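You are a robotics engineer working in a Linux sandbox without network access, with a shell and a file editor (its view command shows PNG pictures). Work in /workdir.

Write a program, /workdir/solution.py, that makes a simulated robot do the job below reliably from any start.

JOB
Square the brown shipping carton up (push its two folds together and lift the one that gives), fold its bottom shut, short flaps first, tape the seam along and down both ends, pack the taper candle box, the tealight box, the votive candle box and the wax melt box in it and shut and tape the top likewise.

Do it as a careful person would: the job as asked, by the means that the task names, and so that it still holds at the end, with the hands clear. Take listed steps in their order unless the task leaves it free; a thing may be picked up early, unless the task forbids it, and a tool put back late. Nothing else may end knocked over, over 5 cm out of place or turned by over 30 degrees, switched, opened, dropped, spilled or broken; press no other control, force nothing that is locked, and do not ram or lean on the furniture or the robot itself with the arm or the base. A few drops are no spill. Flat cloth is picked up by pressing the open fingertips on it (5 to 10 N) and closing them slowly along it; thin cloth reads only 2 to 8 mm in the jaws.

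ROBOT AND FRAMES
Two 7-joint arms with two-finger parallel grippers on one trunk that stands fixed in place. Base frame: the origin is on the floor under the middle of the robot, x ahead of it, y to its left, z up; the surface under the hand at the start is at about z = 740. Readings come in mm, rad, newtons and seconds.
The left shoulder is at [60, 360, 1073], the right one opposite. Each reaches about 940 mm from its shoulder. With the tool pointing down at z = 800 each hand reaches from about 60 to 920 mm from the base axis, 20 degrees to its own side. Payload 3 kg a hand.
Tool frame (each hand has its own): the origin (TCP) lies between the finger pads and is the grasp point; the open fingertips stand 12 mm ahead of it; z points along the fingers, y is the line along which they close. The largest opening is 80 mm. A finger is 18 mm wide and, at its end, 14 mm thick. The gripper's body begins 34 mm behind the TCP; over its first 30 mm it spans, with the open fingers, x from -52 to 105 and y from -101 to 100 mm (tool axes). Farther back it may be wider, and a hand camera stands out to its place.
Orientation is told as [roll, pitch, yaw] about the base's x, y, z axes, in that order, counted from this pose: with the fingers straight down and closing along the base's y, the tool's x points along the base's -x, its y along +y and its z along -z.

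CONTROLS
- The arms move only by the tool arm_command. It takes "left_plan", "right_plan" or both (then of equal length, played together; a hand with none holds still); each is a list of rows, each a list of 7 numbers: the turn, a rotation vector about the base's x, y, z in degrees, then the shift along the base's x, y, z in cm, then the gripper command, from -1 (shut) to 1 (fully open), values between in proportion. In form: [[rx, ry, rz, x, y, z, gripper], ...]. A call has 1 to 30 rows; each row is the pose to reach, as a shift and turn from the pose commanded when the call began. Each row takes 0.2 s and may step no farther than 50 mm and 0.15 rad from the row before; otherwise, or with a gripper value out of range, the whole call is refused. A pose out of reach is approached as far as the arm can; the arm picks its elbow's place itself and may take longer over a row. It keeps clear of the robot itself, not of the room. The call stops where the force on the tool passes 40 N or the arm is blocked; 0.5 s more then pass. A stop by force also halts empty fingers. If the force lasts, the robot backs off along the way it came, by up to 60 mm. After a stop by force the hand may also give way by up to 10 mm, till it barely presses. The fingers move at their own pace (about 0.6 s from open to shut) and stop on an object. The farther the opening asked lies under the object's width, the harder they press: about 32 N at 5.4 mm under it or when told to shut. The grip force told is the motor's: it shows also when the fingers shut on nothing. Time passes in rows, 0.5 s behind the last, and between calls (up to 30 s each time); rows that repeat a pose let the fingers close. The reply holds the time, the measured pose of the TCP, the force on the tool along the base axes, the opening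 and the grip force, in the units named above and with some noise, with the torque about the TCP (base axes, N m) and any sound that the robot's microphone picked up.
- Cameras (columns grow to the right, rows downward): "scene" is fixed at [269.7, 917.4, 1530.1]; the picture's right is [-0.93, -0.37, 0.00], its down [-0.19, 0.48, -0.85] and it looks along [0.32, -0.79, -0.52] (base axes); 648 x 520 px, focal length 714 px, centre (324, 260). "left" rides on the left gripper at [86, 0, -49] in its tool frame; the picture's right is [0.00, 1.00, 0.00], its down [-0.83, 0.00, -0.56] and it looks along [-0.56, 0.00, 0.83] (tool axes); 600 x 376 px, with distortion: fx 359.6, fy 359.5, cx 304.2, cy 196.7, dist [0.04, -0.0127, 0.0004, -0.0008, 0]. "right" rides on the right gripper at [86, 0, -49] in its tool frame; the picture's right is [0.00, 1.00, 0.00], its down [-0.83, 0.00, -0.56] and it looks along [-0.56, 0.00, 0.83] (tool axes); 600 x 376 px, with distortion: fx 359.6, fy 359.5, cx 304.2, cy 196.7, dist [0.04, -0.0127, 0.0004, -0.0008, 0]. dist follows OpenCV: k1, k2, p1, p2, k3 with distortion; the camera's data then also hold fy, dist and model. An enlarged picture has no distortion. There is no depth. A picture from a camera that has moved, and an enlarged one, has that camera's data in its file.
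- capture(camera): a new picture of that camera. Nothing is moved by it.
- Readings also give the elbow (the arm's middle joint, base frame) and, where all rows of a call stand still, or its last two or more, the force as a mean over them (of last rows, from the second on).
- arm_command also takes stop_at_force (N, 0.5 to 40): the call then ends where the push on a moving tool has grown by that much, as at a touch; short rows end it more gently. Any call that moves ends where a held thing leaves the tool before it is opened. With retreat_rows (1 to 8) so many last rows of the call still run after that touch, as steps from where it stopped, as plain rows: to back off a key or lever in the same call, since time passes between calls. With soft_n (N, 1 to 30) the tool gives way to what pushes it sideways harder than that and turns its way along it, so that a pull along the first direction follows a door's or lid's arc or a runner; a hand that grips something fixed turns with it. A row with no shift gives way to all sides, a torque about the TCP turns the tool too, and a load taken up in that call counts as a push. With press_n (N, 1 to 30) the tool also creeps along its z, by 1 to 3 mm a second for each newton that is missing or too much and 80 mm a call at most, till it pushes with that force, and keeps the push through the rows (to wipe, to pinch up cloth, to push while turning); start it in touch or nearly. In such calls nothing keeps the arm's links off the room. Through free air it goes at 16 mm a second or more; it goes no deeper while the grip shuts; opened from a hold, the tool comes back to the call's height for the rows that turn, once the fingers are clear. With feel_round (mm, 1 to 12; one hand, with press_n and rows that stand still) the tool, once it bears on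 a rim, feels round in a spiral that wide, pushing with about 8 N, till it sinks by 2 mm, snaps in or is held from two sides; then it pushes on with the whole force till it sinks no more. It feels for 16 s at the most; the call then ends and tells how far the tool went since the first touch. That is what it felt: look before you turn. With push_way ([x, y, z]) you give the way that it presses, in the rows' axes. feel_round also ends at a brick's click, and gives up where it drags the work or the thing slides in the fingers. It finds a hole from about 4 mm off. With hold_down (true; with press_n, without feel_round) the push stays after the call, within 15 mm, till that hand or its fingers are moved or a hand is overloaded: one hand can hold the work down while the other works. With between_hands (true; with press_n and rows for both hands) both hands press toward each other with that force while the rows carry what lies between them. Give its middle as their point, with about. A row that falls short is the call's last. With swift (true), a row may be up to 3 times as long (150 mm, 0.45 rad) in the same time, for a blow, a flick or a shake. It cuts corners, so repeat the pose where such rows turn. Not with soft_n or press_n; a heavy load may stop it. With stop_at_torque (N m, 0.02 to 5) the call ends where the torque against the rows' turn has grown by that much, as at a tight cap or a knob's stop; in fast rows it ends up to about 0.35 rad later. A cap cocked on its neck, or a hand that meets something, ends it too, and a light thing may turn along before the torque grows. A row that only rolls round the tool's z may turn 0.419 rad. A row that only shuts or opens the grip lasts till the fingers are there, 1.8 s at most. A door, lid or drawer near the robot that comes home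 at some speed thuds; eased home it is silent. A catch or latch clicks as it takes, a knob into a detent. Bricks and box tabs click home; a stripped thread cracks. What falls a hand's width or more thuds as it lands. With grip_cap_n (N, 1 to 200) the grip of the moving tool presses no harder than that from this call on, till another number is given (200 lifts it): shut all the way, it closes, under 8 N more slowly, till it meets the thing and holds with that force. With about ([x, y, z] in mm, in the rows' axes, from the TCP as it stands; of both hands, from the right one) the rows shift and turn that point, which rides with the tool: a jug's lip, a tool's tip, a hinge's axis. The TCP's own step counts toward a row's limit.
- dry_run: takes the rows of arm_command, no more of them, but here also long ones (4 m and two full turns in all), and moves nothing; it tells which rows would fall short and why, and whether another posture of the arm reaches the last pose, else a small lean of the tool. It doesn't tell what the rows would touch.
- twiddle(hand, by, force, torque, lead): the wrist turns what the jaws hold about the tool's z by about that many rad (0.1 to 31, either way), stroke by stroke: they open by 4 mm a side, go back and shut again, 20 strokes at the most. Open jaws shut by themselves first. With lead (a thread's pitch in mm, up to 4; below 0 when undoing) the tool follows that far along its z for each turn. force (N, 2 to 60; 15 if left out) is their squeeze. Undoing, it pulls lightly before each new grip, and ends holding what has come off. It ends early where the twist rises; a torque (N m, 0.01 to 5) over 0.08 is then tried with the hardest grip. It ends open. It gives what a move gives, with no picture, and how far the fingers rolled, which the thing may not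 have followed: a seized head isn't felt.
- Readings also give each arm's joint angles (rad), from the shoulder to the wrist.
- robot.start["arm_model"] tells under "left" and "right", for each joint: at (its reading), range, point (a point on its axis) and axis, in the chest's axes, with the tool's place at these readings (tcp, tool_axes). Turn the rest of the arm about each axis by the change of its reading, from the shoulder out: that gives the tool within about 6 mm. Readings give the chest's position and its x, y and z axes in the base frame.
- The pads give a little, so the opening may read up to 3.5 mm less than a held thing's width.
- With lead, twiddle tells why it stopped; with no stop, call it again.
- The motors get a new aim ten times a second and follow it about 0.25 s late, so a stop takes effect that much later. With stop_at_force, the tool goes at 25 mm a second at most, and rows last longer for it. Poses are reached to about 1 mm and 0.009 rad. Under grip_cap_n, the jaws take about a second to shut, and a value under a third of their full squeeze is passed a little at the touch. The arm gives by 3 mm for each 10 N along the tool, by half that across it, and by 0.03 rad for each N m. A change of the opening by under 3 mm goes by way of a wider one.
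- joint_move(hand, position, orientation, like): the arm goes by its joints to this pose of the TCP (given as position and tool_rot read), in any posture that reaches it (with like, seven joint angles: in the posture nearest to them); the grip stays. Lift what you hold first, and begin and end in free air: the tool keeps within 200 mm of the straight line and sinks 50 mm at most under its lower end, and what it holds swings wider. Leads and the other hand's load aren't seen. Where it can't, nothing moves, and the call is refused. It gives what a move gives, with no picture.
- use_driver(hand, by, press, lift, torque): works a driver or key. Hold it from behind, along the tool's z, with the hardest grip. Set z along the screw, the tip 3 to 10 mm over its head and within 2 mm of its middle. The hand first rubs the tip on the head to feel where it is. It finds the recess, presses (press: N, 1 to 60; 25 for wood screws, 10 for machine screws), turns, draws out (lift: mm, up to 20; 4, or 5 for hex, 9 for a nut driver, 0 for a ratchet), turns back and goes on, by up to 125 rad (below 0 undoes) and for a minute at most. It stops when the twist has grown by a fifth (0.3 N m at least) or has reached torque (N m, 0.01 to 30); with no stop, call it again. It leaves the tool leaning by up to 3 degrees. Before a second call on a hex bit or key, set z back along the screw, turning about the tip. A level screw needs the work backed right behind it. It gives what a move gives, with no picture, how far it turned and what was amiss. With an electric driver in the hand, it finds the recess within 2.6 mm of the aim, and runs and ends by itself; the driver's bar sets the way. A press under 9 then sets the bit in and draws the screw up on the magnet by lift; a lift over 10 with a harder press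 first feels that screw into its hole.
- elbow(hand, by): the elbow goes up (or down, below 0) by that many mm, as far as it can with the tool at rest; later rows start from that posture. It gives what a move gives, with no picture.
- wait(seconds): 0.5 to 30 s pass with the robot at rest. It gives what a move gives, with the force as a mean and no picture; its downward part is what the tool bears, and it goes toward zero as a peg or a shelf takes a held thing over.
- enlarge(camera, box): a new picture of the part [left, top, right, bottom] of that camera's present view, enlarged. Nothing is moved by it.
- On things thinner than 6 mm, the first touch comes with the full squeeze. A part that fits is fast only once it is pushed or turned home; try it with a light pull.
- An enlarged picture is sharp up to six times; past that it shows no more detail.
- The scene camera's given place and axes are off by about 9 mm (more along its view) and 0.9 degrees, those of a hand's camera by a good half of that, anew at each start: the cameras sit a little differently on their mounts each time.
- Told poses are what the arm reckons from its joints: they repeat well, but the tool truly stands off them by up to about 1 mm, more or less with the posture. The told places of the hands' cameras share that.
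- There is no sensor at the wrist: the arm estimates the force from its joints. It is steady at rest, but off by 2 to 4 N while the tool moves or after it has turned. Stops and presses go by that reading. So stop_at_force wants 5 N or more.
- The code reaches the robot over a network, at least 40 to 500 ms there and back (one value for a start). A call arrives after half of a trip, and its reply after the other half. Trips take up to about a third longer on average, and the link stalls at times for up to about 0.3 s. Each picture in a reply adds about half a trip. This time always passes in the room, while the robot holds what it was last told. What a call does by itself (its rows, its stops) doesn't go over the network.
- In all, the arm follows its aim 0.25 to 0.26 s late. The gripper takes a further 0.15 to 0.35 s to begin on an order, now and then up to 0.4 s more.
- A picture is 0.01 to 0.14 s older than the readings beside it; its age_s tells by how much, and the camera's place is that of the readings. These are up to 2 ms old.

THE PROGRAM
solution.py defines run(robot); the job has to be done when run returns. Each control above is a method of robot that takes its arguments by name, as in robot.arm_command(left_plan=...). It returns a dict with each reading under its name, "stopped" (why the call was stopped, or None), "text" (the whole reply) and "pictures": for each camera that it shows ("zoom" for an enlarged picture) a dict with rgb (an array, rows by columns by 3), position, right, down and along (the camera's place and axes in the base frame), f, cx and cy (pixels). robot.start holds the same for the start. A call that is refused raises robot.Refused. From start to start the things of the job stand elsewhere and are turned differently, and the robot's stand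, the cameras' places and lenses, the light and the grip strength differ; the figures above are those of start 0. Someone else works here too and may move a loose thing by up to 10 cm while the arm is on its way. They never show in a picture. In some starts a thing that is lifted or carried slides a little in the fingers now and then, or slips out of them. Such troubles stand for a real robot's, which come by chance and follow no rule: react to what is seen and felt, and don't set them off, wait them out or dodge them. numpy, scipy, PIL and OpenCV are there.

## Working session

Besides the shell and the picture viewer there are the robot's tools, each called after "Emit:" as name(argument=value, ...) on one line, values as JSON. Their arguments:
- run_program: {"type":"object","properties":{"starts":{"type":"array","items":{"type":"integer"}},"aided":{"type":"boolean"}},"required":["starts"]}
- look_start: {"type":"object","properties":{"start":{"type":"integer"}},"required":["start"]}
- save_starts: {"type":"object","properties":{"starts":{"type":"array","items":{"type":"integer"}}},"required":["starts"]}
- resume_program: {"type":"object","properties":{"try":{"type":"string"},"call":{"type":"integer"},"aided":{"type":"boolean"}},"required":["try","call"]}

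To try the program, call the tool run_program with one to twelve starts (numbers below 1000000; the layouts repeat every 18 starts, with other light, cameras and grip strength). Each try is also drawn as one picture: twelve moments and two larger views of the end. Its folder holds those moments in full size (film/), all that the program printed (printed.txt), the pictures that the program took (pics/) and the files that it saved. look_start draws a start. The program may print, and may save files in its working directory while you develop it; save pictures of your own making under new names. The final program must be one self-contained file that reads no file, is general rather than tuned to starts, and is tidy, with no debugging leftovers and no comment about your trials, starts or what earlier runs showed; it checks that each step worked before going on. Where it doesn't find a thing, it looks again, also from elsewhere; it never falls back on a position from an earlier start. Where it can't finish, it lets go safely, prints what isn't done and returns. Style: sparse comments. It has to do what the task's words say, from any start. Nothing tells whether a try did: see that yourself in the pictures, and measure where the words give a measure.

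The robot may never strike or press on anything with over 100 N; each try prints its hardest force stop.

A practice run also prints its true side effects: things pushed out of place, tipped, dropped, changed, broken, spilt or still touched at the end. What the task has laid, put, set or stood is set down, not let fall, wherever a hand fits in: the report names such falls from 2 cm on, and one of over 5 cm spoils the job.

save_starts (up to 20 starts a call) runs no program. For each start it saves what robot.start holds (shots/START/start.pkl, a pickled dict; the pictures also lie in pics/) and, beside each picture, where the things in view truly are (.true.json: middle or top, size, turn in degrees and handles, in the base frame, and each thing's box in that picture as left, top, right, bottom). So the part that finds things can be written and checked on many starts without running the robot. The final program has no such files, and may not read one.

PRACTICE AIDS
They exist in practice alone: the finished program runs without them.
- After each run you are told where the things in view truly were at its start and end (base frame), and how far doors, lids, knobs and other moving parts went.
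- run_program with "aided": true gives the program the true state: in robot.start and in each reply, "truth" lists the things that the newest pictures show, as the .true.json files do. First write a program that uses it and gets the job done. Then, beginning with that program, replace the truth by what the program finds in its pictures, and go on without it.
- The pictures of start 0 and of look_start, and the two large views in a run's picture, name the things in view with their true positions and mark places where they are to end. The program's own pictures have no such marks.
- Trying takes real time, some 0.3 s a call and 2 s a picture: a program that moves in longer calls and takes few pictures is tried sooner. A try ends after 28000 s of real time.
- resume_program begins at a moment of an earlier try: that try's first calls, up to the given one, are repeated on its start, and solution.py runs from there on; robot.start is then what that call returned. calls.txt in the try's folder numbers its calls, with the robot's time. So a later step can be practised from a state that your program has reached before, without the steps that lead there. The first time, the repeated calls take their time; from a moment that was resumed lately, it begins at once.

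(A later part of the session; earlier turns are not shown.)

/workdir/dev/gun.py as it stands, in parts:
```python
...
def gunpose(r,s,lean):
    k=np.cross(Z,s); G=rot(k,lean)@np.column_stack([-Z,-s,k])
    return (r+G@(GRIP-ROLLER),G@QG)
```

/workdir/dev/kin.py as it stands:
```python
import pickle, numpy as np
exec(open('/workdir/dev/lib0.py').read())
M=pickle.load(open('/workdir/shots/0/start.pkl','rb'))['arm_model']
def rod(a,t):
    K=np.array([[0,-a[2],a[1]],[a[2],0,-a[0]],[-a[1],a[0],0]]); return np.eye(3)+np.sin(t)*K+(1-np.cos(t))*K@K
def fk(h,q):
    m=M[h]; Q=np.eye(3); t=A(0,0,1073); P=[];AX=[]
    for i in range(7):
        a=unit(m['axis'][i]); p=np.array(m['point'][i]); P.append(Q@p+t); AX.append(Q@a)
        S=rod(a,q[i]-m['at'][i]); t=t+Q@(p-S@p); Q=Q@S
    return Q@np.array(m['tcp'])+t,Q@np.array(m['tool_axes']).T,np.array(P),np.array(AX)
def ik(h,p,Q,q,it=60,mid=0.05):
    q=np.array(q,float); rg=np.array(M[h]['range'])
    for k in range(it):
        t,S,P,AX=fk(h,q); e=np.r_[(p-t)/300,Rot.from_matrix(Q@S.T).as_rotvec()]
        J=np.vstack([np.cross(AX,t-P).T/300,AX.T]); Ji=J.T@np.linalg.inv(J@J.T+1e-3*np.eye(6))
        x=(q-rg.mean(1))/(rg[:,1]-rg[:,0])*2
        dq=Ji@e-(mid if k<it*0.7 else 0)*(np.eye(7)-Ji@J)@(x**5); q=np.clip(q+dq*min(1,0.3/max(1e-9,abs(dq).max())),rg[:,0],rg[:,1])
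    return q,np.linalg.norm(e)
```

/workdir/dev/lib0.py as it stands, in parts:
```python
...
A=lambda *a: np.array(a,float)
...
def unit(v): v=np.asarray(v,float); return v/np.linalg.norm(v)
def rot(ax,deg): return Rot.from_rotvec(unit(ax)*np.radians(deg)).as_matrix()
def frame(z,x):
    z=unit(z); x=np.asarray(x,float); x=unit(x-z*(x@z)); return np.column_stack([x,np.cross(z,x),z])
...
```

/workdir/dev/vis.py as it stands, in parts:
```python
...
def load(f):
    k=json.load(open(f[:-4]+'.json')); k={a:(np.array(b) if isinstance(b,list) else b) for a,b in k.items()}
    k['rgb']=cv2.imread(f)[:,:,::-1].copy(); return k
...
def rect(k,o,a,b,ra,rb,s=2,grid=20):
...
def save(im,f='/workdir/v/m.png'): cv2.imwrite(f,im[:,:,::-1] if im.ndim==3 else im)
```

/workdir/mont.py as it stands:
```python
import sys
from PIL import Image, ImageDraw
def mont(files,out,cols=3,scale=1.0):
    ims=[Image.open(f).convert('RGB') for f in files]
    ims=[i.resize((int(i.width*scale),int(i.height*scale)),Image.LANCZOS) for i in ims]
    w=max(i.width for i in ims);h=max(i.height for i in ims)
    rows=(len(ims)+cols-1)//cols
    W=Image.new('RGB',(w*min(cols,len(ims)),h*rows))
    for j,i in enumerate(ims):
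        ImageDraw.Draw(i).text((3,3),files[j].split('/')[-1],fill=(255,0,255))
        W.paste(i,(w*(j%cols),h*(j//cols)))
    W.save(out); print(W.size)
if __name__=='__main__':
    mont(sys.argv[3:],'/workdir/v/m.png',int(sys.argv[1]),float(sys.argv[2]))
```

```bash
cd /workdir && for f in e2 e3 s1 f2 f3 gun t2; do echo "#### $f"; cat dev/$f.py; done
```

```text
#### e2
def run(robot):
    b=Bot(robot)
    c=A(530,105,740); u=-Y; ax=np.cross(u,Z)
    def stop(s,z,tilt):
        Q=rot(ax,tilt)@frame(-Z,-u)
        return (c+u*s+Z*z-Q@A(9,0,12),Q)
    def hook(s,z,tilt):
        Q=rot(ax,-tilt)@R0
        return (c+u*s+Z*z-Q@A(0,-40,12),Q)
    b.grip(l=50)
    b.go(l=stop(-150,100,0),r=hook(305,100,12)); b.go(l=stop(-150,1,0),r=hook(305,4,12),v=15); b.pic('scene')
    for zr,tr,tl in [(4,12,0),(4,12,6),(8,8,0),(8,8,6),(10.5,6,0),(10.5,6,6),(10.5,20,6),(8,20,6),(4,30,6),(8,8,10)]:
        c[:2]=b.T['C']['centre'][:2]
        b.go(l=stop(-146,.5,tl),r=hook(298,zr,tr),v=5)
        b.go(l=stop(-135,.5,tl),r=hook(287,zr,tr),v=2)
        o=''
        for k in range(7):
            b.go(r=hook(287-1.5*k,zr+8+2.5*k,tr),v=2)
            w=b.now.get('C back wall',{}).get('now',0)
            o+=f" {-b.F(R)[1]:.0f}N:{180-w:.1f}"
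            if 180-w>5: break
        print(zr,tr,tl,o)
        b.go(r=hook(287,zr,tr),v=4)
        b.go(l=stop(-150,1,tl),r=hook(305,zr,tr),v=5)
#### e3
def run(robot):
    b=Bot(robot)
    c=A(530,105,740); u=-Y; ax=np.cross(u,Z)
    b.pic('scene'); b.st()
    p=b.cmd[R][0]-Z*7
    b.go(r=p,v=2)
    b.go(l=[b.cmd[L][0]+Y*60+Z*30,b.cmd[L][0]+Y*200+Z*150])
    def arc(a0,a1,up=0):
        b.go(r=[p+170*(u*np.cos(t)+Z*(np.sin(t)-1))+Z*up for t in np.radians(np.linspace(a0,a1,int(abs(a1-a0)/2)+1)[1:])]); b.st(a1)
    arc(90,105); arc(105,120,1); arc(120,131,1)
    arc(131,110,3); arc(110,95,5); arc(95,90,8)
    for k in range(6):
        b.by(R,u*10,v=3); b.st('back')
    b.wait(20); b.st()
    b.by(R,Z*40,v=3); b.st('up')
    b.wait(30); b.st()
#### s1
def run(robot):
    b=Bot(robot)
    b.by(R,Z*60)
    b.pic('scene'); b.st()
    c,u,v,w,a=b.cf(); print(c,u,v,w,a)
    t=np.radians(a); d=u*np.cos(t)+v*np.sin(t)
    K=c+170*d+3.5*v-Z*8
    b.grip(l=80,r=80)
    Ql=frame(-Z,-u); Qr=frame(-Z,u)
    b.go(l=(K-u*160+Z*80,Ql),r=(K+u*150+Z*80,Qr)); b.go(l=K-u*160,r=K+u*150,v=20)
    b.go(l=K-u*140,r=K+u*133,v=5); b.say('near'); b.st()
    for k in range(8):
        b.go(l=K-u*(139-k),r=K+u*(132-k)); b.say(k); b.st()
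        if (b.F(R)-b.F(L))@u>7: break
    b.look(c+Z*100,260)
    P={h:b.cmd[h] for h in (L,R)}; goal=A(510,150,c[2])
    b.play({h:[(c+rot(Z,-3*k)@(P[h][0]-c)+(goal-c)*k/30,rot(Z,-3*k)@P[h][1]) for k in range(1,31)] for h in P}); b.say('yawed'); b.look(c+Z*100,260); b.st()
    b.go(l=[b.cmd[L][0]+X*15,b.cmd[L][0]+X*15+Z*80],r=[b.cmd[R][0]-X*15,b.cmd[R][0]-X*15+Z*80],v=15)
    b.go(l=(A(500,400,1050),R0),r=(A(450,-250,1100),R0))
    b.pic('scene'); b.st()
    c,u,v,w,a=b.cf(); print(c,u,v,w,a)
    t=np.radians(a); d=u*np.cos(t)+v*np.sin(t)
    p=c+170*d+3.5*v-w*118-u*30; Q=frame(w,u)
    b.grip(l=40)
    b.go(l=(p-w*70,Q)); print(b.last['left_joint angles']); b.go(l=p,v=10); b.grip(l=0); b.say('grip',[L]); b.st(); b.look(c+Z*100,260)
    piv=c+w*136.5-v*1.75; ax=np.cross(Z,w)
    b.play({L:[(piv+rot(ax,3*k)@(p-piv)-w*170*k/30+Z*min(10,k),rot(ax,3*k)@Q) for k in range(1,31)]})
    b.look(c+Z*100,260); b.st(); b.say('90',[L]); print(b.last['left_joint angles'])
    b.by(L,-Z*10,v=3); b.st(); b.say('down',[L])
    b.grip(l=30); b.by(L,Z*80,v=10); b.look(c+Z*100,260); b.st()
    print(b.cf()); b.pic('left')
#### f2
HOME={L:[0.3,0,0.1,2.2,0,0.93,0.4],R:[-0.3,0,-0.1,2.2,0,0.93,-0.4]}
def run(robot):
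    b=Bot(robot)
    b.go(l=A(520,200,1150))
    b.jm(L,A(520,330,1150),down(-90),HOME[L])
    b.pic('scene'); b.st()
    c,u,v,w,a=b.cf()
    t=np.radians(a); d=u*np.cos(t)+v*np.sin(t); n=u*np.sin(t)-v*np.cos(t)
    m=c+85*d+1.75*v-w*46.5
    H={L:m-122*u,R:m+122*u}; I={L:n,R:-n}; cam={L:rot(Z,-20)@Y,R:rot(Z,-20)@-Y}
    def pose(h,phi,r):
        f=np.radians(phi); i=unit(I[h]+(np.sign(I[h]@u)*u-I[h])*np.clip(phi/80,0,1))
        Q=frame(-Z,cam[h]); y=Q[:,1]*np.sign(Q[:,1]@i)
        return (H[h]+r*(Z*np.cos(f)+i*np.sin(f))+2*(Z*np.sin(f)-i*np.cos(f))+Z*12-y*54,Q)
    b.grip(l=80,r=80)
    def both(phi,r,**k): b.go(l=pose(L,phi,r),r=pose(R,phi,r),**k)
    both(-10,160); both(-20,60,v=15); b.look(m,220)
    for phi,r in [(0,60),(15,60),(30,60),(45,60),(60,60),(75,60),(90,58),(105,60),(120,64),(105,60),(90,58),(75,60),(60,66),(30,120)]:
        both(phi,r,v=4)
        print(phi,r,b.F(L),b.F(R),end=''); b.st()
        if phi in(120,): b.look(m,220)
    b.go(l=(A(500,200,1150),R0),r=(A(450,-250,1100),R0)); b.look(m,220); b.pic('left'); b.st()
#### f3
def run(robot):
    b=Bot(robot)
    def mid():
        b.pic('scene'); b.st()
        c,u,v,w,a=b.cf()
        t=np.radians(a); d=u*np.cos(t)+v*np.sin(t)
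        return c+85*d+1.75*v-w*50.5,u,v
    m,u,v=mid()
    def pose(h,phi,r,off=0,tilt=20):
        i=v if h==L else -v; f=np.radians(phi); t=np.radians(tilt)
        Q=frame(-Z*np.cos(t)+i*np.sin(t),-i)
        return (m-i*86.7+u*(-132 if h==L else 80)+r*(Z*np.cos(f)+i*np.sin(f))+2*(Z*np.sin(f)-i*np.cos(f))-Q@A(off,0,12),Q)
    t=np.radians(28); Qh=frame(-Z*np.cos(t)-v*np.sin(t),-v); ph=m-v*4-Qh@A(-9,0,12)
    b.go(l=pose(L,0,150),r=(ph+Z*130,Qh)); b.go(l=pose(L,-1,92),r=ph+Z*45,v=15)
    b.go(r=ph-Z*6,v=4); b.say('hold',[R]); b.st()
    for q in [(-1,83.5),(8,83.5),(16,83.5),(24,83.5),(32,83.5),(40,83.5),(48,83.5)]:
        b.go(l=pose(L,*q),v=4)
        print(q,b.F(L),b.F(R),end=''); b.st()
    if b.now['C front bottom flap']['now']<35: return
    b.go(r=[ph+Z*30+v*8,ph+Z*130+v*30],v=8); b.st()
    for q in [(55,68,-9),(70,54,0),(88,40,9),(95,40,9)]:
        b.go(l=pose(L,*q),v=4)
        print(q,b.F(L),b.F(R),end=''); b.st()
    b.go(r=pose(R,0,150)); b.go(r=pose(R,-1,92),v=15)
    for q in [(-1,83.5),(16,83.5),(32,83.5),(48,83.5),(55,68,-9),(70,54,0),(88,40,9),(93,40,9),(55,60,-9),(10,140)]:
        b.go(r=pose(R,*q),v=4)
        print(q,b.F(L),b.F(R),end=''); b.st()
    b.go(l=[pose(L,60,56),pose(L,10,140)],v=5); b.st()
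    b.go(r=(m+Z*130+v*100,R0))
    G=rot(Z,-80); p=A(754,271,769)+G@GRIP; Q=G@QG
    b.grip(l=50)
    b.go(l=(A(p[0],p[1],1060),Q)); b.go(l=p+Z*40); b.go(l=p,v=8); b.grip(l=0)
    b.go(l=p+Z*30,v=5); b.go(l=A(p[0]-50,p[1]+30,1150))
    b.go(l=gunpose(A(560,330,950),-u,0),w=.08)
    b.jm(L,*b.cmd[L],like=[0.1,0,0,2.47,1.41,1.17,0.74])
    m,u,v=mid(); print(m,u,b.cmd[L][0])
    b.go(r=(m-u*40+Z*100,frame(-Z,u)))
    for z in (30,15,8,4,2):
        if b.go(r=m-u*40+Z*(12+z),v=5)['stopped']: break
        b.say(z,[R]); b.st()
    b.look(m,200)
#### gun
HOME={L:[0.3,0,0.1,2.2,0,0.93,0.4],R:[-0.3,0,-0.1,2.2,0,0.93,-0.4]}
SAG=np.radians(22.5)
QG=frame(A(np.sin(SAG),0,-np.cos(SAG)),-X)
GRIP=A(-52,-17,0); ROLLER=A(141,-50,0)
def gunpose(r,s,lean):
    k=np.cross(Z,s); G=rot(k,lean)@np.column_stack([-Z,-s,k])
    return (r+G@(GRIP-ROLLER),G@QG)
#### t2
def run(robot):
    b=Bot(robot)
    m=A(478,157.5,926.5); s=rot(Z,-4.2)@X
    def to(x,z,lean=0,v=4,pic=False):
        P=gunpose(m+s*x+Z*z,s,lean)
        r=b.go(l=[P,P,P,P,P],v=v,w=.06); print(x,z,b.F(L)); return 'rip' in r['text'].split('heard')[-1] and 'heard' in r['text']
    b.by(R,Z*80,v=8); Q=rot(np.cross(Z,s),25)@down(177); p=m+s*95-Q@A(9,0,12)
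    b.go(r=(p+Z*70,Q)); b.go(r=p-Z*4,v=5)
    to(-150,40,0,20); to(-108,20,-10,20); z=15.5
    while not to(-108,z,-10) and z>12: z-=.25
    to(-108,z+.6,-10); to(-84,z+.6,-10); z+=.6
    while not to(-84,z,-10) and z>12: z-=.2
    to(-84,20,-10); to(-36,20,-10); to(-36,12,-10); to(-36,20,-10); b.look(m-s*80,100)
    to(-60,20,-10); to(-60,12,-10); to(-60,20,-10); to(-20,20,-10); b.look(m-s*80,100)
```

View /workdir/start0/pics/000_scene.png

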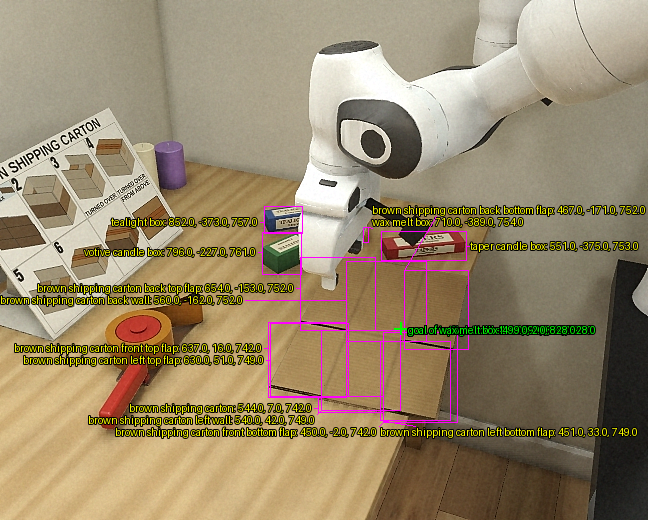

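```bash
cd /workdir && ls runs/030_start4 runs/030_start4/pics runs/031_start4/pics && cat runs/030_start4/printed.txt | tail -60 && cat dev/t1.py
```

```text
runs/030_start4:
calls.txt
film
film.png
pics
printed.txt
solution.py

runs/030_start4/pics:
179_scene.json
179_scene.png
197_right.json
197_right.png
212_right.json
212_right.png
215_right.json
215_right.png
223_right.json
223_right.png
225_right.json
225_right.png

runs/031_start4/pics:
176_scene.json
176_scene.png
186_scene.json
186_scene.png
187_zoom.json
187_zoom.png
198_zoom.json
198_zoom.png
   !! ['heard: rip']
-112 14 10 [ 5.6 -4.1  2.9]
-112 13 10 [ 5.3 -4.4  5.8]
-112 12 10 [ 4.7 -4.3  8.5]
-112 11 10 [ 4.9 -4.7 11.9]
-100 11 10 [ 2.5 -3.2 13.7]
   !! ['heard: rip']
-88 11 10 [ 2.7 -3.1 12.2]
-76 11 10 [ 2.8 -3.7 12.8]
   !! ['heard: rip']
-64 11 10 [ 3.5 -3.3 12.4]
   !! ['heard: rip']
-40 11 10 [ 3.1 -2.6 13.4]
   !! ['heard: rip']
-20 11 10 [ 3.1 -3.7 13.4]
   !! ['right hand out of reach, approached as far as the arm can: row 1 (row 1: the arm is stretched; short by 19.0 mm and 0.0 rad)']
   off right [ -1.3  98.8 -74.7] 0.003
    C[486, 243, 876]y176t90 fb=90 in[481, 156, 921]y176 gun[433, 160, 1089]y177t90
   !! ['heard: rip']
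15 11 10 [ 2.5 -3.5 12.7]
15 25 10 [ 4.3 -4.4 -1.3]
50 25 30 [ 4.4 -3.   0.3]
50 25 50 [ 4.6 -3.7 -0.5]
   !! ['left hand out of reach, approached as far as the arm can: row 4 (row 4: joint 7 at its end (1 is at the shoulder); short by 6.0 mm and 0.035 rad)']
   off left [-17.8   0.9  21.2] 0.152
50 25 70 [ 4.5 -2.6 -0.9]
   !! ['left hand out of reach, approached as far as the arm can: row 1 (row 1: joint 7 at its end (1 is at the shoulder); short by 7.0 mm and 0.035 rad)']
   off left [-39.8   2.4  64.9] 0.387
55 25 85 [ 5.4 -3.6 -0.6]
   !! ['left hand out of reach, approached as far as the arm can: row 2 (row 2: joint 7 at its end (1 is at the shoulder); short by 4.0 mm and 0.017 rad)']
   off left [-39.    2.1  82.1] 0.368
55 4.0759612349389585 85 [ 5.9 -2.8 -1.5]
   !! ['left hand out of reach, approached as far as the arm can: row 1 (row 1: joint 7 at its end (1 is at the shoulder); short by 10.0 mm and 0.052 rad)']
   off left [-27.2   1.6  29.1] 0.192
55 25 75 [ 4.7 -2.8 -1.3]
   !! ['left hand out of reach, approached as far as the arm can: row 2 (row 2: joint 7 at its end (1 is at the shoulder); short by 6.0 mm and 0.017 rad)']
   off left [-26.9   1.4  47.4] 0.192
55 4.6698729810778055 75 [ 5.4 -3.4  0.2]
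   !! ['left hand out of reach, approached as far as the arm can: row 1 (row 1: joint 7 at its end (1 is at the shoulder); short by 10.0 mm and 0.017 rad)']
   off left [-10.    0.   -2.6] 0.018
55 25 65 [ 5.6 -3.3  0.2]
   !! ['left hand out of reach, approached as far as the arm can: row 2 (row 2: joint 7 at its end (1 is at the shoulder); short by 5.0 mm and 0.0 rad)']
   off left [-7.9 -0.1 13.4] 0.016
55 5.786061951567303 65 [ 4.6 -3.2 -0.9]
55 25 55 [ 5.2 -3.3 -0.9]
   !! ['heard: rip']
55 7.289899283371657 55 [ 5.9 -4.   6.6]
55 8 45 [ 5.6 -3.1  5.8]
   !! ['heard: rip, rip']
90 8 45 [ 4.1 -2.3  6.1]
   !! ['heard: rip']
120 8 45 [ 5.  -4.   6.5]
131 4 48 [ 6.1 -4.6  8.8]
133 -5 50 [ 5.7 -2.4  0.1]
132 -15 50 [ 5.5 -3.5 -0.6]
132 -30 50 [ 4.6 -3.  -0.7]
132 -45 50 [ 5.2 -2.9 -1.1]
132 -60 50 [ 4.9 -3.9  0.1]
160 -60 50 [ 4.9 -3.8 -0.8]
    C[471, 247, 876]y176t90 kt=1 in[465, 160, 921]y176 gun[713, 140, 996]y176t90
def run(robot):
    b=Bot(robot)
    m=A(477.5,154.5,926.5); s=rot(Z,-3.3)@X
    b.by(R,Z*70,v=8)
    b.go(r=[(m+s*50+Z*90,down(90)),(m+s*50+Z*90,down(177))])
    b.go(r=m+s*50+Z*7,v=5); b.pic('scene'); b.st(); b.say('hold',[R])
    b.go(l=[gunpose(A(320,330,950),s,0),gunpose(m-s*160+Z*20,s,0),gunpose(m-s*150-Z*55,s,0)]); b.say('start',[L]); print(b.last['left_joint angles'])
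    b.pic(R); b.look(m-s*120,150); b.st()
```

View /workdir/runs/030_start4/film.png

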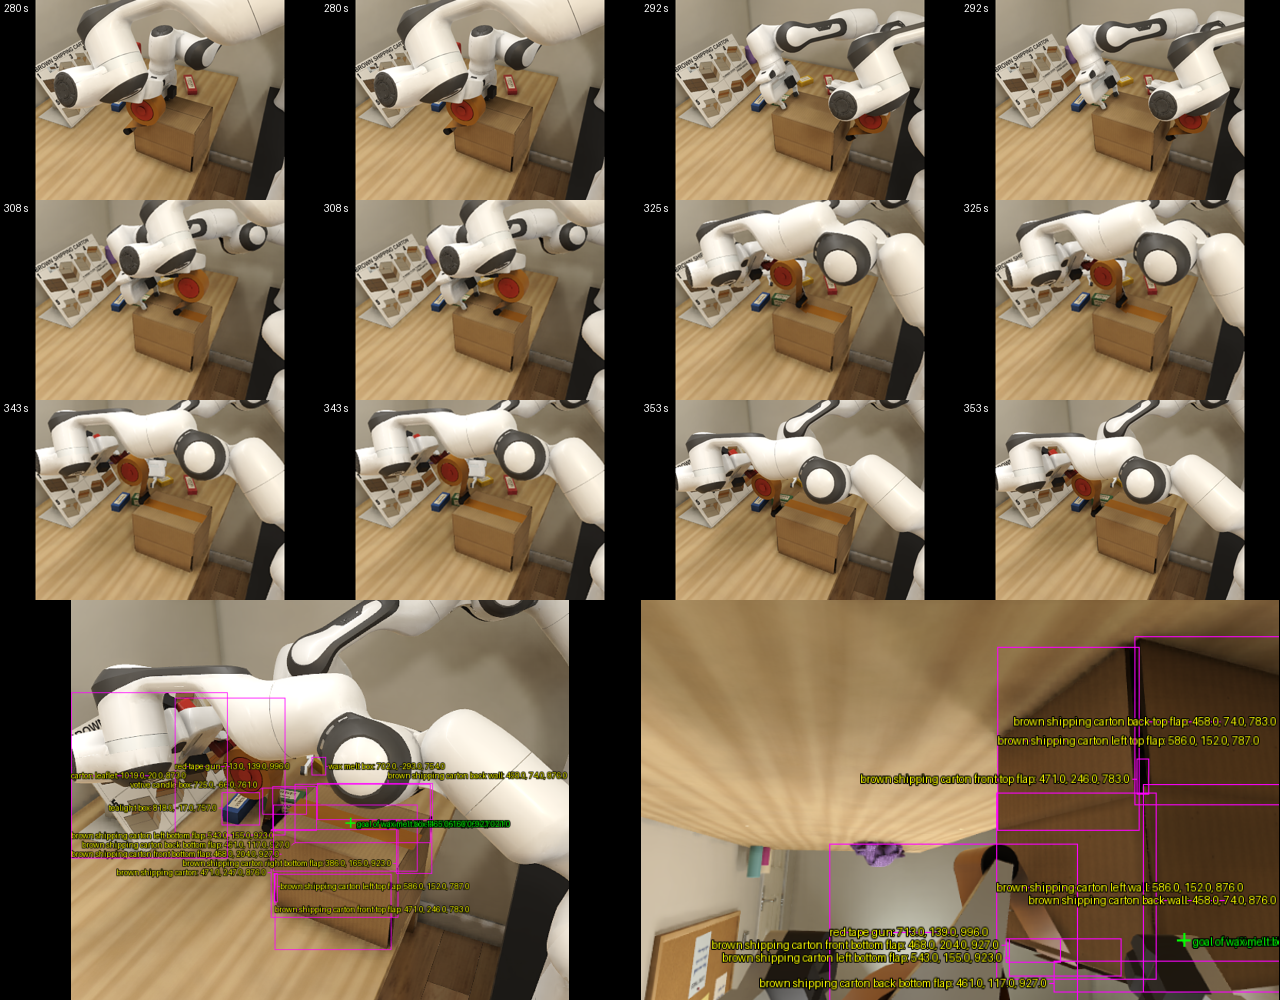

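```bash
cd /workdir && cat shots/0/pics/*scene.true.json | python3 -c "
import json,sys
for t in json.load(sys.stdin): print(t)
" | cut -c1-330; tail -30 runs/030_start4/calls.txt | cut -c1-150; python3 - <<'E'
import pickle
M=pickle.load(open('/workdir/shots/0/start.pkl','rb'))['arm_model']
print(M['left']['range']); print(M['right']['range'])
E
```

```text
time_s
things
152 312.7 s arm_command
153 315.6 s arm_command
154 318.0 s arm_command
155 318.1 s capture
156 319.8 s arm_command
157 321.7 s arm_command
158 323.5 s arm_command
159 324.9 s arm_command
160 325.9 s arm_command
161 327.0 s arm_command
162 327.9 s arm_command
163 328.9 s arm_command
164 329.8 s arm_command
165 330.9 s arm_command
166 332.3 s arm_command
167 333.9 s arm_command
168 336.4 s arm_command
169 336.5 s capture
170 339.0 s arm_command
171 341.3 s arm_command
172 341.4 s capture
173 343.4 s arm_command
174 344.9 s arm_command
175 346.2 s arm_command
176 347.6 s arm_command
177 349.2 s arm_command
178 350.7 s arm_command
179 350.8 s capture
180 352.9 s arm_command
181 353.1 s capture
[[-2.86234, 2.86234], [-1.72788, 1.72788], [-2.86234, 2.86234], [0.10472, 3.03687], [-2.86234, 2.86234], [-0.57596, 3.12414], [-3.64774, 2.07694]]
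[[-2.86234, 2.86234], [-1.72788, 1.72788], [-2.86234, 2.86234], [0.10472, 3.03687], [-2.86234, 2.86234], [-0.57596, 3.12414], [-3.64774, 2.07694]]
```

```bash
cd /workdir && python3 -c "
import json,glob
for t in json.load(open(glob.glob('shots/0/pics/*scene.true.json')[0]))['things']: print(t)
" | cut -c1-300; ls v; cat dev/g1.py | head -30; grep -l "g1\|gun" runs/01*/solution.py | head; ls runs/013_start4/pics runs/014_start4/pics runs/015_start4/pics
```

```text
{'name': 'brown shipping carton', 'centre': [544.0, 7.0, 742.0], 'size': [240.0, 101.0, 4.0], 'yaw': -84.0, 'tilt': 0, 'foot_top_z': [740.0, 743.0], 'box': [318, 396, 383, 412]}
{'name': 'taper candle box', 'centre': [551.0, -375.0, 753.0], 'size': [170.0, 48.0, 26.0], 'yaw': -147.0, 'tilt': 0, 'foot_top_z': [740.0, 766.0], 'box': [381, 231, 466, 260]}
{'name': 'brown shipping carton inside', 'top': [499.0, 2.0, 828.0], 'size': [228.0, 158.0], 'yaw': -84.0}
{'name': 'tealight box', 'centre': [852.0, -373.0, 757.0], 'size': [122.0, 42.0, 35.0], 'yaw': -140.0, 'tilt': 0, 'foot_top_z': [740.0, 775.0], 'box': [264, 206, 302, 233]}
{'name': 'votive candle box', 'centre': [796.0, -227.0, 761.0], 'size': [96.0, 50.0, 42.0], 'yaw': 64.0, 'tilt': 0, 'foot_top_z': [740.0, 782.0], 'box': [262, 232, 301, 274]}
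{'name': 'wax melt box', 'centre': [710.0, -389.0, 754.0], 'size': [84.0, 52.0, 28.0], 'yaw': -67.0, 'tilt': 0, 'foot_top_z': [740.0, 768.0], 'box': [363, 227, 368, 242]}
{'name': 'brown shipping carton left wall', 'centre': [540.0, 42.0, 749.0], 'moves': 'turns', 'axis': [-1.0, -0.1, 0.0], 'pivot': [549.0, -43.0, 750.0], 'now': 2.0, 'shut_open': [90.0, 0.0], 'box': [321, 330, 400, 410]}
{'name': 'brown shipping carton left top flap', 'centre': [630.0, 51.0, 749.0], 'handles': [[664.0, 54.0, 749.0]], 'moves': 'turns', 'axis': [-0.1, 0.99, -0.03], 'pivot': [587.0, 46.0, 749.0], 'now': 0.0, 'shut_open': [90.0, 0.0], 'box': [270, 323, 348, 396]}
{'name': 'brown shipping carton left bottom flap', 'centre': [451.0, 33.0, 749.0], 'handles': [[419.0, 2.0, 750.0]], 'moves': 'turns', 'axis': [0.1, -0.99, 0.03], 'pivot': [494.0, 37.0, 749.0], 'now': 0.0, 'shut_open': [90.0, 0.0], 'box': [380, 341, 450, 420]}
{'name': 'brown shipping carton front top flap', 'centre': [637.0, 16.0, 742.0], 'handles': [[672.0, 20.0, 742.0]], 'moves': 'turns', 'axis': [0.1, -1.0, 0.0], 'pivot': [594.0, 12.0, 742.0], 'now': 0.0, 'shut_open': [90.0, 0.0], 'box': [268, 322, 346, 397]}
{'name': 'brown shipping carton front bottom flap', 'centre': [450.0, -2.0, 742.0], 'handles': [[412.0, 33.0, 742.0]], 'moves': 'turns', 'axis': [-0.1, 1.0, 0.0], 'pivot': [493.0, 2.0, 742.0], 'now': 0.0, 'shut_open': [90.0, 0.0], 'box': [383, 332, 457, 422]}
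{'name': 'brown shipping carton right bottom flap', 'centre': [474.0, -206.0, 745.0], 'handles': [[437.0, -182.0, 744.0]], 'moves': 'turns', 'axis': [-0.1, 0.99, -0.03], 'pivot': [517.0, -202.0, 745.0], 'now': -0.0, 'shut_open': [90.0, 0.0]}
{'name': 'brown shipping carton back bottom flap', 'centre': [467.0, -171.0, 752.0], 'handles': [[436.0, -214.0, 752.0]], 'moves': 'turns', 'axis': [0.1, -1.0, 0.0], 'pivot': [510.0, -167.0, 752.0], 'now': 0.0, 'shut_open': [90.0, 0.0], 'box': [404, 270, 468, 349]}
{'name': 'brown shipping carton right wall', 'centre': [564.0, -197.0, 745.0], 'moves': 'turns', 'axis': [-1.0, -0.1, 0.0], 'pivot': [555.0, -113.0, 743.0], 'now': 2.0, 'shut_open': [90.0, 0.0]}
{'name': 'brown shipping carton back wall', 'centre': [560.0, -162.0, 752.0], 'moves': 'turns', 'axis': [-1.0, -0.1, 0.0], 'pivot': [572.0, -282.0, 750.0], 'now': 178.0, 'shut_open': [90.0, 0.0], 'box': [346, 261, 426, 341]}
{'name': 'brown shipping carton back top flap', 'centre': [654.0, -153.0, 752.0], 'handles': [[688.0, -149.0, 752.0]], 'moves': 'turns', 'axis': [-0.1, 1.0, 0.0], 'pivot': [611.0, -157.0, 752.0], 'now': 0.0, 'shut_open': [90.0, 0.0], 'box': [300, 257, 375, 330]}
m.png
scenes0.png
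scenes1.png
def run(robot):
    b=Bot(robot)
    c=A(754,271,769); e=rot(Z,-80)@X; n=np.cross(Z,e)
    Q=rot(Y,34)@down(0); t=c+e*130-n*40
    b.go(l=(A(t[0],t[1],940)-Q@A(86,0,-49),Q)); b.pic(L); b.look(t+Z*25,40,L)
    Q=frame(-Z,-e); g=c-e*52-n*17
    b.go(l=(g+Z*100,Q)); b.pic(L); b.go(l=g,v=15); b.wait(1); b.say('at',[L]); print(b.last['left_moment'])
    b.grip(l=0); print(b.last['left_gripper_force']); b.pic(L)
    b.by(L,Z*30,v=4); b.wait(1); b.say('up',[L]); print(b.last['left_moment']); b.st()
    b.wait(10); b.st(); b.pic(L); b.look(c,170)
runs/010_start4/solution.py
runs/011_start4/solution.py
runs/012_start4/solution.py
runs/013_start4/solution.py
runs/014_start4/solution.py
runs/015_start4/solution.py
runs/016_start4/solution.py
runs/017_start4/solution.py
runs/018_start4/solution.py
runs/019_start4/solution.py
runs/013_start4/pics:
000_left.json
000_left.png
000_right.json
000_right.png
000_scene.json
000_scene.png
002_left.json
002_left.png
003_zoom.json
003_zoom.png
006_left.json
006_left.png
011_left.json
011_left.png
016_left.json
016_left.png
017_zoom.json
017_zoom.png

runs/014_start4/pics:
018_zoom.json
018_zoom.png
020_scene.json
020_scene.png
029_scene.json
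029_scene.png
030_zoom.json
030_zoom.png
034_zoom.json
034_zoom.png
042_zoom.json
042_zoom.png
045_zoom.json
045_zoom.png

runs/015_start4/pics:
048_zoom.json
048_zoom.png
050_scene.json
050_scene.png
054_scene.json
054_scene.png
055_zoom.json
055_zoom.png
062_zoom.json
062_zoom.png
065_zoom.json
065_zoom.png
067_zoom.json
067_zoom.png
```

```bash
cd /workdir && python3 mont.py 2 1 runs/013_start4/pics/002_left.png runs/013_start4/pics/003_zoom.png runs/030_start4/pics/215_right.png runs/031_start4/pics/198_zoom.png
```

```text
(1296, 1040)
```

View /workdir/v/m.png

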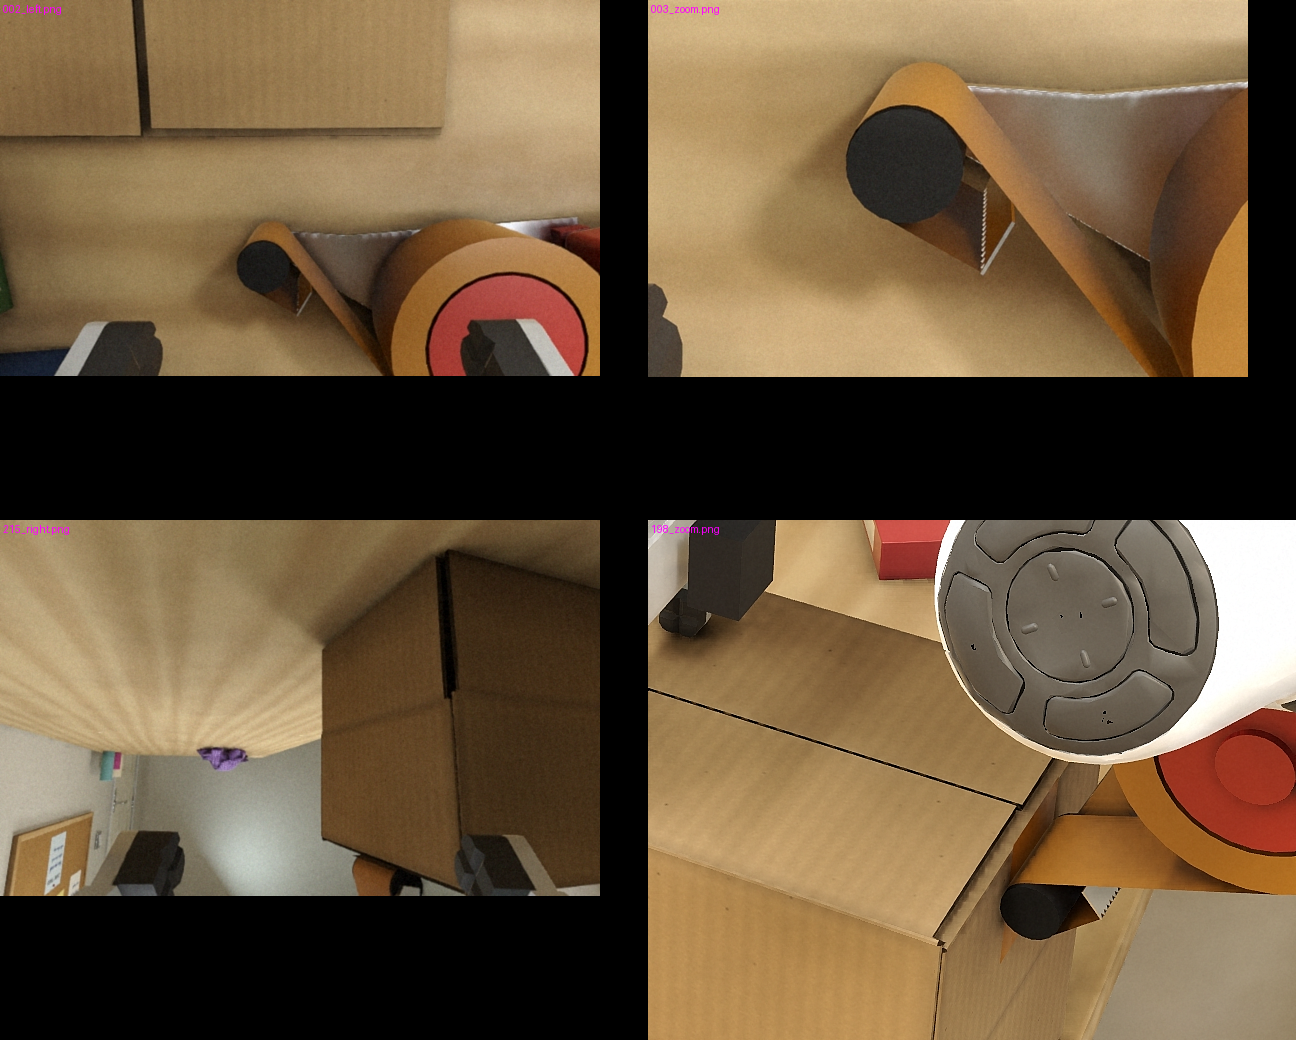

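```bash
cd /workdir && cat > dev/layouts.py <<'E'
import json,glob,numpy as np,cv2,pickle
def things(s):
    T={}
    for f in glob.glob(f'/workdir/shots/{s}/pics/*.true.json'):
        for t in json.load(open(f))['things']: T[t['name'].replace('brown shipping carton','C')]=t
    return T
def corners(c,size,yaw):
    a=np.radians(yaw); e=np.array([np.cos(a),np.sin(a)]); n=np.array([-e[1],e[0]])
    return np.array([np.array(c[:2])+e*size[0]/2*i+n*size[1]/2*j for i,j in((1,1),(1,-1),(-1,-1),(-1,1))])
if __name__=='__main__':
    exec(open('/workdir/dev/vis.py').read())
    ims=[]
    for s in range(18):
        T=things(s); k=load(glob.glob(f'shots/{s}/pics/*scene.png')[0]); sc=.26
        im=rect(k,(1150,500,740),(0,-1,0),(-1,0,0),(0,1100),(0,900),sc,0).copy()
        px=lambda P:np.int32(np.c_[500-P[:,1],1150-P[:,0]]*sc)
        for n,t in T.items():
            if 'size' in t and 'centre' in t:
                c,size=t['centre'],t['size']
                if n=='C': a=np.radians(t['yaw']); c=np.array(c[:2])+85*np.array([np.cos(a),np.sin(a)]); size=(410,273)
                cv2.polylines(im,[px(corners(c,size,t['yaw']))],True,(0,0,255),1)
        cv2.polylines(im,[px(corners((560,80),(247,177),25))],True,(255,0,0),1)
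        cv2.putText(im,str(s),(5,15),0,.5,(255,255,0)); ims.append(im)
    save(np.vstack([np.hstack(ims[i:i+6]) for i in (0,6,12)]))
E
python3 dev/layouts.py
```

```text
(no output)
```

View /workdir/v/m.png

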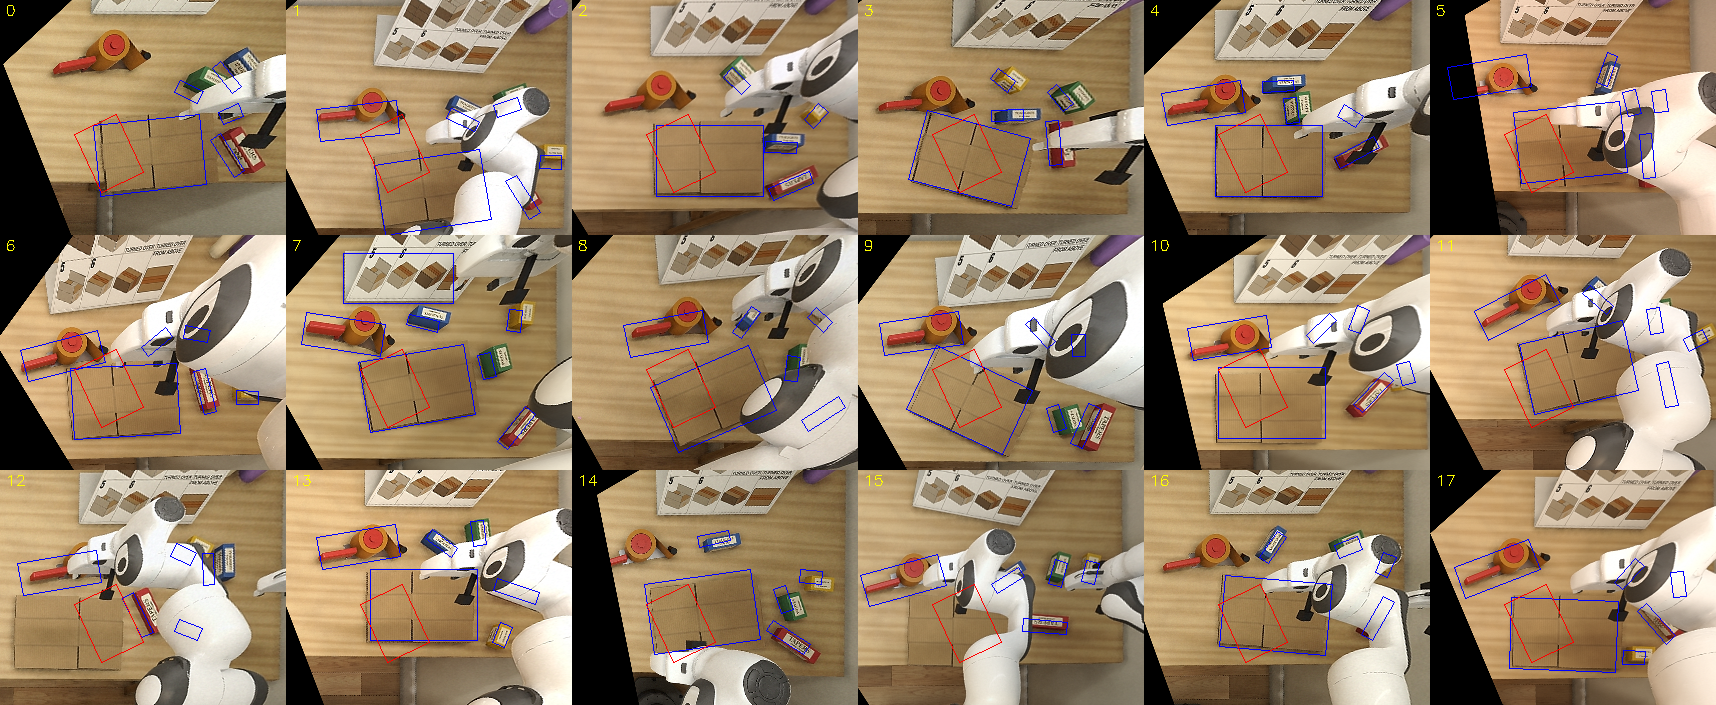

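```bash
cd /workdir && cat > /tmp/k2.py <<'E'
exec(open('/workdir/dev/kin.py').read()); exec(open('/workdir/dev/gun.py').read())
from scipy.optimize import minimize
from multiprocessing import Pool
rg=np.array(M[L]['range'])
def best(h,p,Q,q0):
    q,e=ik(h,p,Q,q0,150,0.15)
    if e>0.01: return -1,q,0
    P=fk(h,q)[2]
    m=np.minimum(q-rg[:,0],rg[:,1]-q); m[3]=min(rg[3,1]-q[3],q[3]-0.6)
    return m.min(),q,m.argmin()+1
def job(a):
    x,y,ps=a; s=rot(Z,ps)@X; o=[]
    for z in (926,841):
        m=A(x,y,z); q=[0.1,0,0,2.47,1.41,1.17,0.74]
        q=ik(L,*gunpose(m+Z*12,s,0),q,100)[0]
        for r,l in ((m-s*135-Z*50,-45),(m+s*135-Z*50,60),(m+s*125+Z*12,55)):
            b=best(L,*gunpose(r,s,l),q); o.append(f'{b[0]:5.2f}j{b[2]}')
    return a,o
with Pool(8) as p:
    for a,o in p.map(job,[(x,y,ps) for x in (470,560) for y in (60,150) for ps in (0,15,30,45,60)]): print(a,*o)
E
nproc; python3 /tmp/k2.py
```

```text
2
(470, 60, 0) -1.00j0 -1.00j0 -1.00j0 -1.00j0 -1.00j0  0.08j7
(470, 60, 15)  0.00j5  0.06j7  0.07j7 -1.00j0  0.16j7  0.19j7
(470, 60, 30)  0.18j5  0.18j7  0.15j7 -1.00j0  0.30j7  0.29j7
(470, 60, 45)  0.40j2  0.30j7  0.23j7  0.19j2  0.46j7  0.42j7
(470, 60, 60)  0.00j6  0.43j7  0.32j7  0.02j6  0.39j7  0.59j4
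(470, 150, 0) -1.00j0 -1.00j0  0.03j7 -1.00j0  0.05j7  0.14j7
(470, 150, 15) -1.00j0  0.09j7  0.10j7 -1.00j0  0.18j7  0.22j7
(470, 150, 30)  0.09j5  0.18j7  0.16j7 -1.00j0  0.29j7  0.30j7
(470, 150, 45)  0.31j2  0.27j7  0.22j7  0.13j2  0.41j7  0.38j7
(470, 150, 60)  0.21j6  0.37j7  0.28j7  0.25j6  0.57j7  0.49j7
(560, 60, 0) -1.00j0 -1.00j0 -1.00j0 -1.00j0 -1.00j0 -1.00j0
(560, 60, 15) -1.00j0 -1.00j0 -1.00j0 -1.00j0 -1.00j0 -1.00j0
(560, 60, 30)  0.01j5  0.01j7  0.02j7 -1.00j0  0.11j7  0.14j7
(560, 60, 45)  0.26j2  0.18j7  0.14j7 -1.00j0  0.31j7  0.30j7
(560, 60, 60)  0.12j6  0.43j7  0.31j7 -1.00j0  0.58j7  0.50j7
(560, 150, 0) -1.00j0 -1.00j0 -1.00j0 -1.00j0 -1.00j0 -1.00j0
(560, 150, 15) -1.00j0 -1.00j0 -1.00j0 -1.00j0 -1.00j0  0.00j7
(560, 150, 30)  0.00j5  0.01j7  0.02j7 -1.00j0  0.10j7  0.14j7
(560, 150, 45)  0.17j5  0.15j7  0.12j7 -1.00j0  0.27j7  0.27j7
(560, 150, 60)  0.41j2  0.29j7  0.23j7 -1.00j0  0.46j7  0.42j7
```

```bash
cd /workdir && cat > dev/kin2.py <<'E'
exec(open('/workdir/dev/kin.py').read()); exec(open('/workdir/dev/gun.py').read())
RG=np.array(M[L]['range'])
def fkN(h,q):
    m=M[h]; n=len(q); Q=np.tile(np.eye(3),(n,1,1)); t=np.tile(A(0,0,1073),(n,1)); P=[];AX=[]
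    for i in range(7):
        a=unit(m['axis'][i]); p=np.array(m['point'][i]); P.append(Q@p+t); AX.append(Q@a)
        K=np.array([[0,-a[2],a[1]],[a[2],0,-a[0]],[-a[1],a[0],0]]); th=(q[:,i]-m['at'][i])[:,None,None]
        S=np.eye(3)+np.sin(th)*K+(1-np.cos(th))*(K@K); t=t+np.einsum('nij,nj->ni',Q,p-S@p); Q=Q@S
    return Q@np.array(m['tcp'])+t,Q@np.array(m['tool_axes']).T,np.stack(P,1),np.stack(AX,1)
def allik(h,p,Q,n=150):
    q=np.random.default_rng(0).uniform(RG[:,0],RG[:,1],(n,7)); q[:,3]=2.2; q[:,0]*=.6; q[:,2]*=.6
    for k in range(45):
        t,S,P,AX=fkN(h,q); e=np.c_[(p-t)/300,Rot.from_matrix(Q@S.transpose(0,2,1)).as_rotvec()]
        J=np.concatenate([np.cross(AX,t[:,None]-P)/300,AX],2).transpose(0,2,1)
        dq=(J.transpose(0,2,1)@np.linalg.solve(J@J.transpose(0,2,1)+1e-3*np.eye(6),e[...,None]))[...,0]
        q=np.clip(q+dq*np.minimum(1,.5/(abs(dq).max(1,keepdims=True)+1e-9)),RG[:,0],RG[:,1])
    ok=(np.linalg.norm(e,axis=1)<.005)&(P[:,3,2]>860)&(P[:,3,1]*(1 if h==L else -1)>200)
    m=np.minimum(q-RG[:,0],RG[:,1]-q); m[:,3]=np.minimum(m[:,3],q[:,3]-.6)
    o=np.argsort(-m.min(1)); o=o[ok[o]]
    return q[o],m[o],P[o,3]
def tell(h,p,Q):
    q,m,E=allik(h,p,Q)
    if not len(q): return ' -- '
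    return f'{m[0].min():.2f}j{m[0].argmin()+1} q5={q[0,4]:.1f} q6={q[0,5]:.1f} E{E[0,2]:.0f}'
E
cat > /tmp/k2.py <<'E'
exec(open('/workdir/dev/kin2.py').read())
for x,y in((470,100),(555,100)):
  for ps in (0,20,35,45,60):
    s=rot(Z,ps)@X; k=np.cross(Z,s); m=A(x,y,841); t=np.radians(20)
    print(x,y,ps,'near',tell(L,*gunpose(m-s*135-Z*50,s,-35)),'| far',tell(L,*gunpose(m+s*135+Z*40,s,60)),'| flipA',tell(L,m+k*100+Z*10,frame(-k,-Z)),'| flipB',tell(L,m+k*100-Z*25,frame(-k*np.cos(t)-Z*np.sin(t),Z)))
E
OMP_NUM_THREADS=1 python3 /tmp/k2.py
```

```text
470 100 0 near  --  | far 0.06j7 q5=-0.3 q6=1.4 E1049 | flipA 0.66j4 q5=1.6 q6=1.8 E1288 | flipB 0.60j4 q5=1.5 q6=1.4 E1316
470 100 20 near 0.03j4 q5=-2.8 q6=0.8 E1391 | far 0.11j7 q5=1.6 q6=1.6 E1268 | flipA 0.39j4 q5=1.5 q6=0.9 E1254 | flipB 0.41j4 q5=1.6 q6=0.1 E1150
470 100 35 near 0.29j4 q5=-2.4 q6=0.7 E1380 | far 0.20j7 q5=1.6 q6=1.4 E1323 | flipA 0.23j4 q5=2.0 q6=1.3 E1305 | flipB 0.37j4 q5=2.3 q6=0.4 E1169
470 100 45 near 0.51j4 q5=-2.2 q6=0.5 E1316 | far 0.28j7 q5=1.6 q6=1.2 E1347 | flipA 0.14j4 q5=2.3 q6=1.5 E1307 | flipB 0.26j4 q5=2.5 q6=0.7 E1202
470 100 60 near 0.68j4 q5=-1.9 q6=1.0 E1358 | far 0.45j7 q5=1.5 q6=0.5 E1306 | flipA 0.16j2 q5=2.2 q6=0.9 E1013 | flipB 0.13j5 q5=2.7 q6=1.0 E1119
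555 100 0 near 0.15j4 q5=-2.6 q6=0.1 E1041 | far  --  | flipA 0.89j4 q5=1.2 q6=1.2 E1239 | flipB 0.86j4 q5=1.6 q6=1.5 E1281
555 100 20 near  --  | far 0.09j7 q5=-0.3 q6=1.1 E1053 | flipA 0.61j4 q5=1.5 q6=0.8 E1220 | flipB 0.62j4 q5=1.6 q6=0.5 E1255
555 100 35 near 0.17j5 q5=-2.7 q6=0.8 E1387 | far 0.07j2 q5=-0.4 q6=0.7 E1044 | flipA 0.43j4 q5=2.1 q6=1.4 E1311 | flipB 0.59j2 q5=2.3 q6=0.3 E1173
555 100 45 near 0.45j5 q5=-2.4 q6=0.7 E1363 | far 0.16j7 q5=1.6 q6=1.2 E1307 | flipA 0.33j4 q5=2.4 q6=1.5 E1319 | flipB 0.36j5 q5=2.5 q6=0.8 E1287
555 100 60 near 0.78j5 q5=-2.1 q6=0.9 E1347 | far 0.36j7 q5=1.6 q6=0.7 E1324 | flipA 0.10j5 q5=2.8 q6=1.6 E1301 | flipB 0.01j5 q5=2.8 q6=0.9 E1127
```

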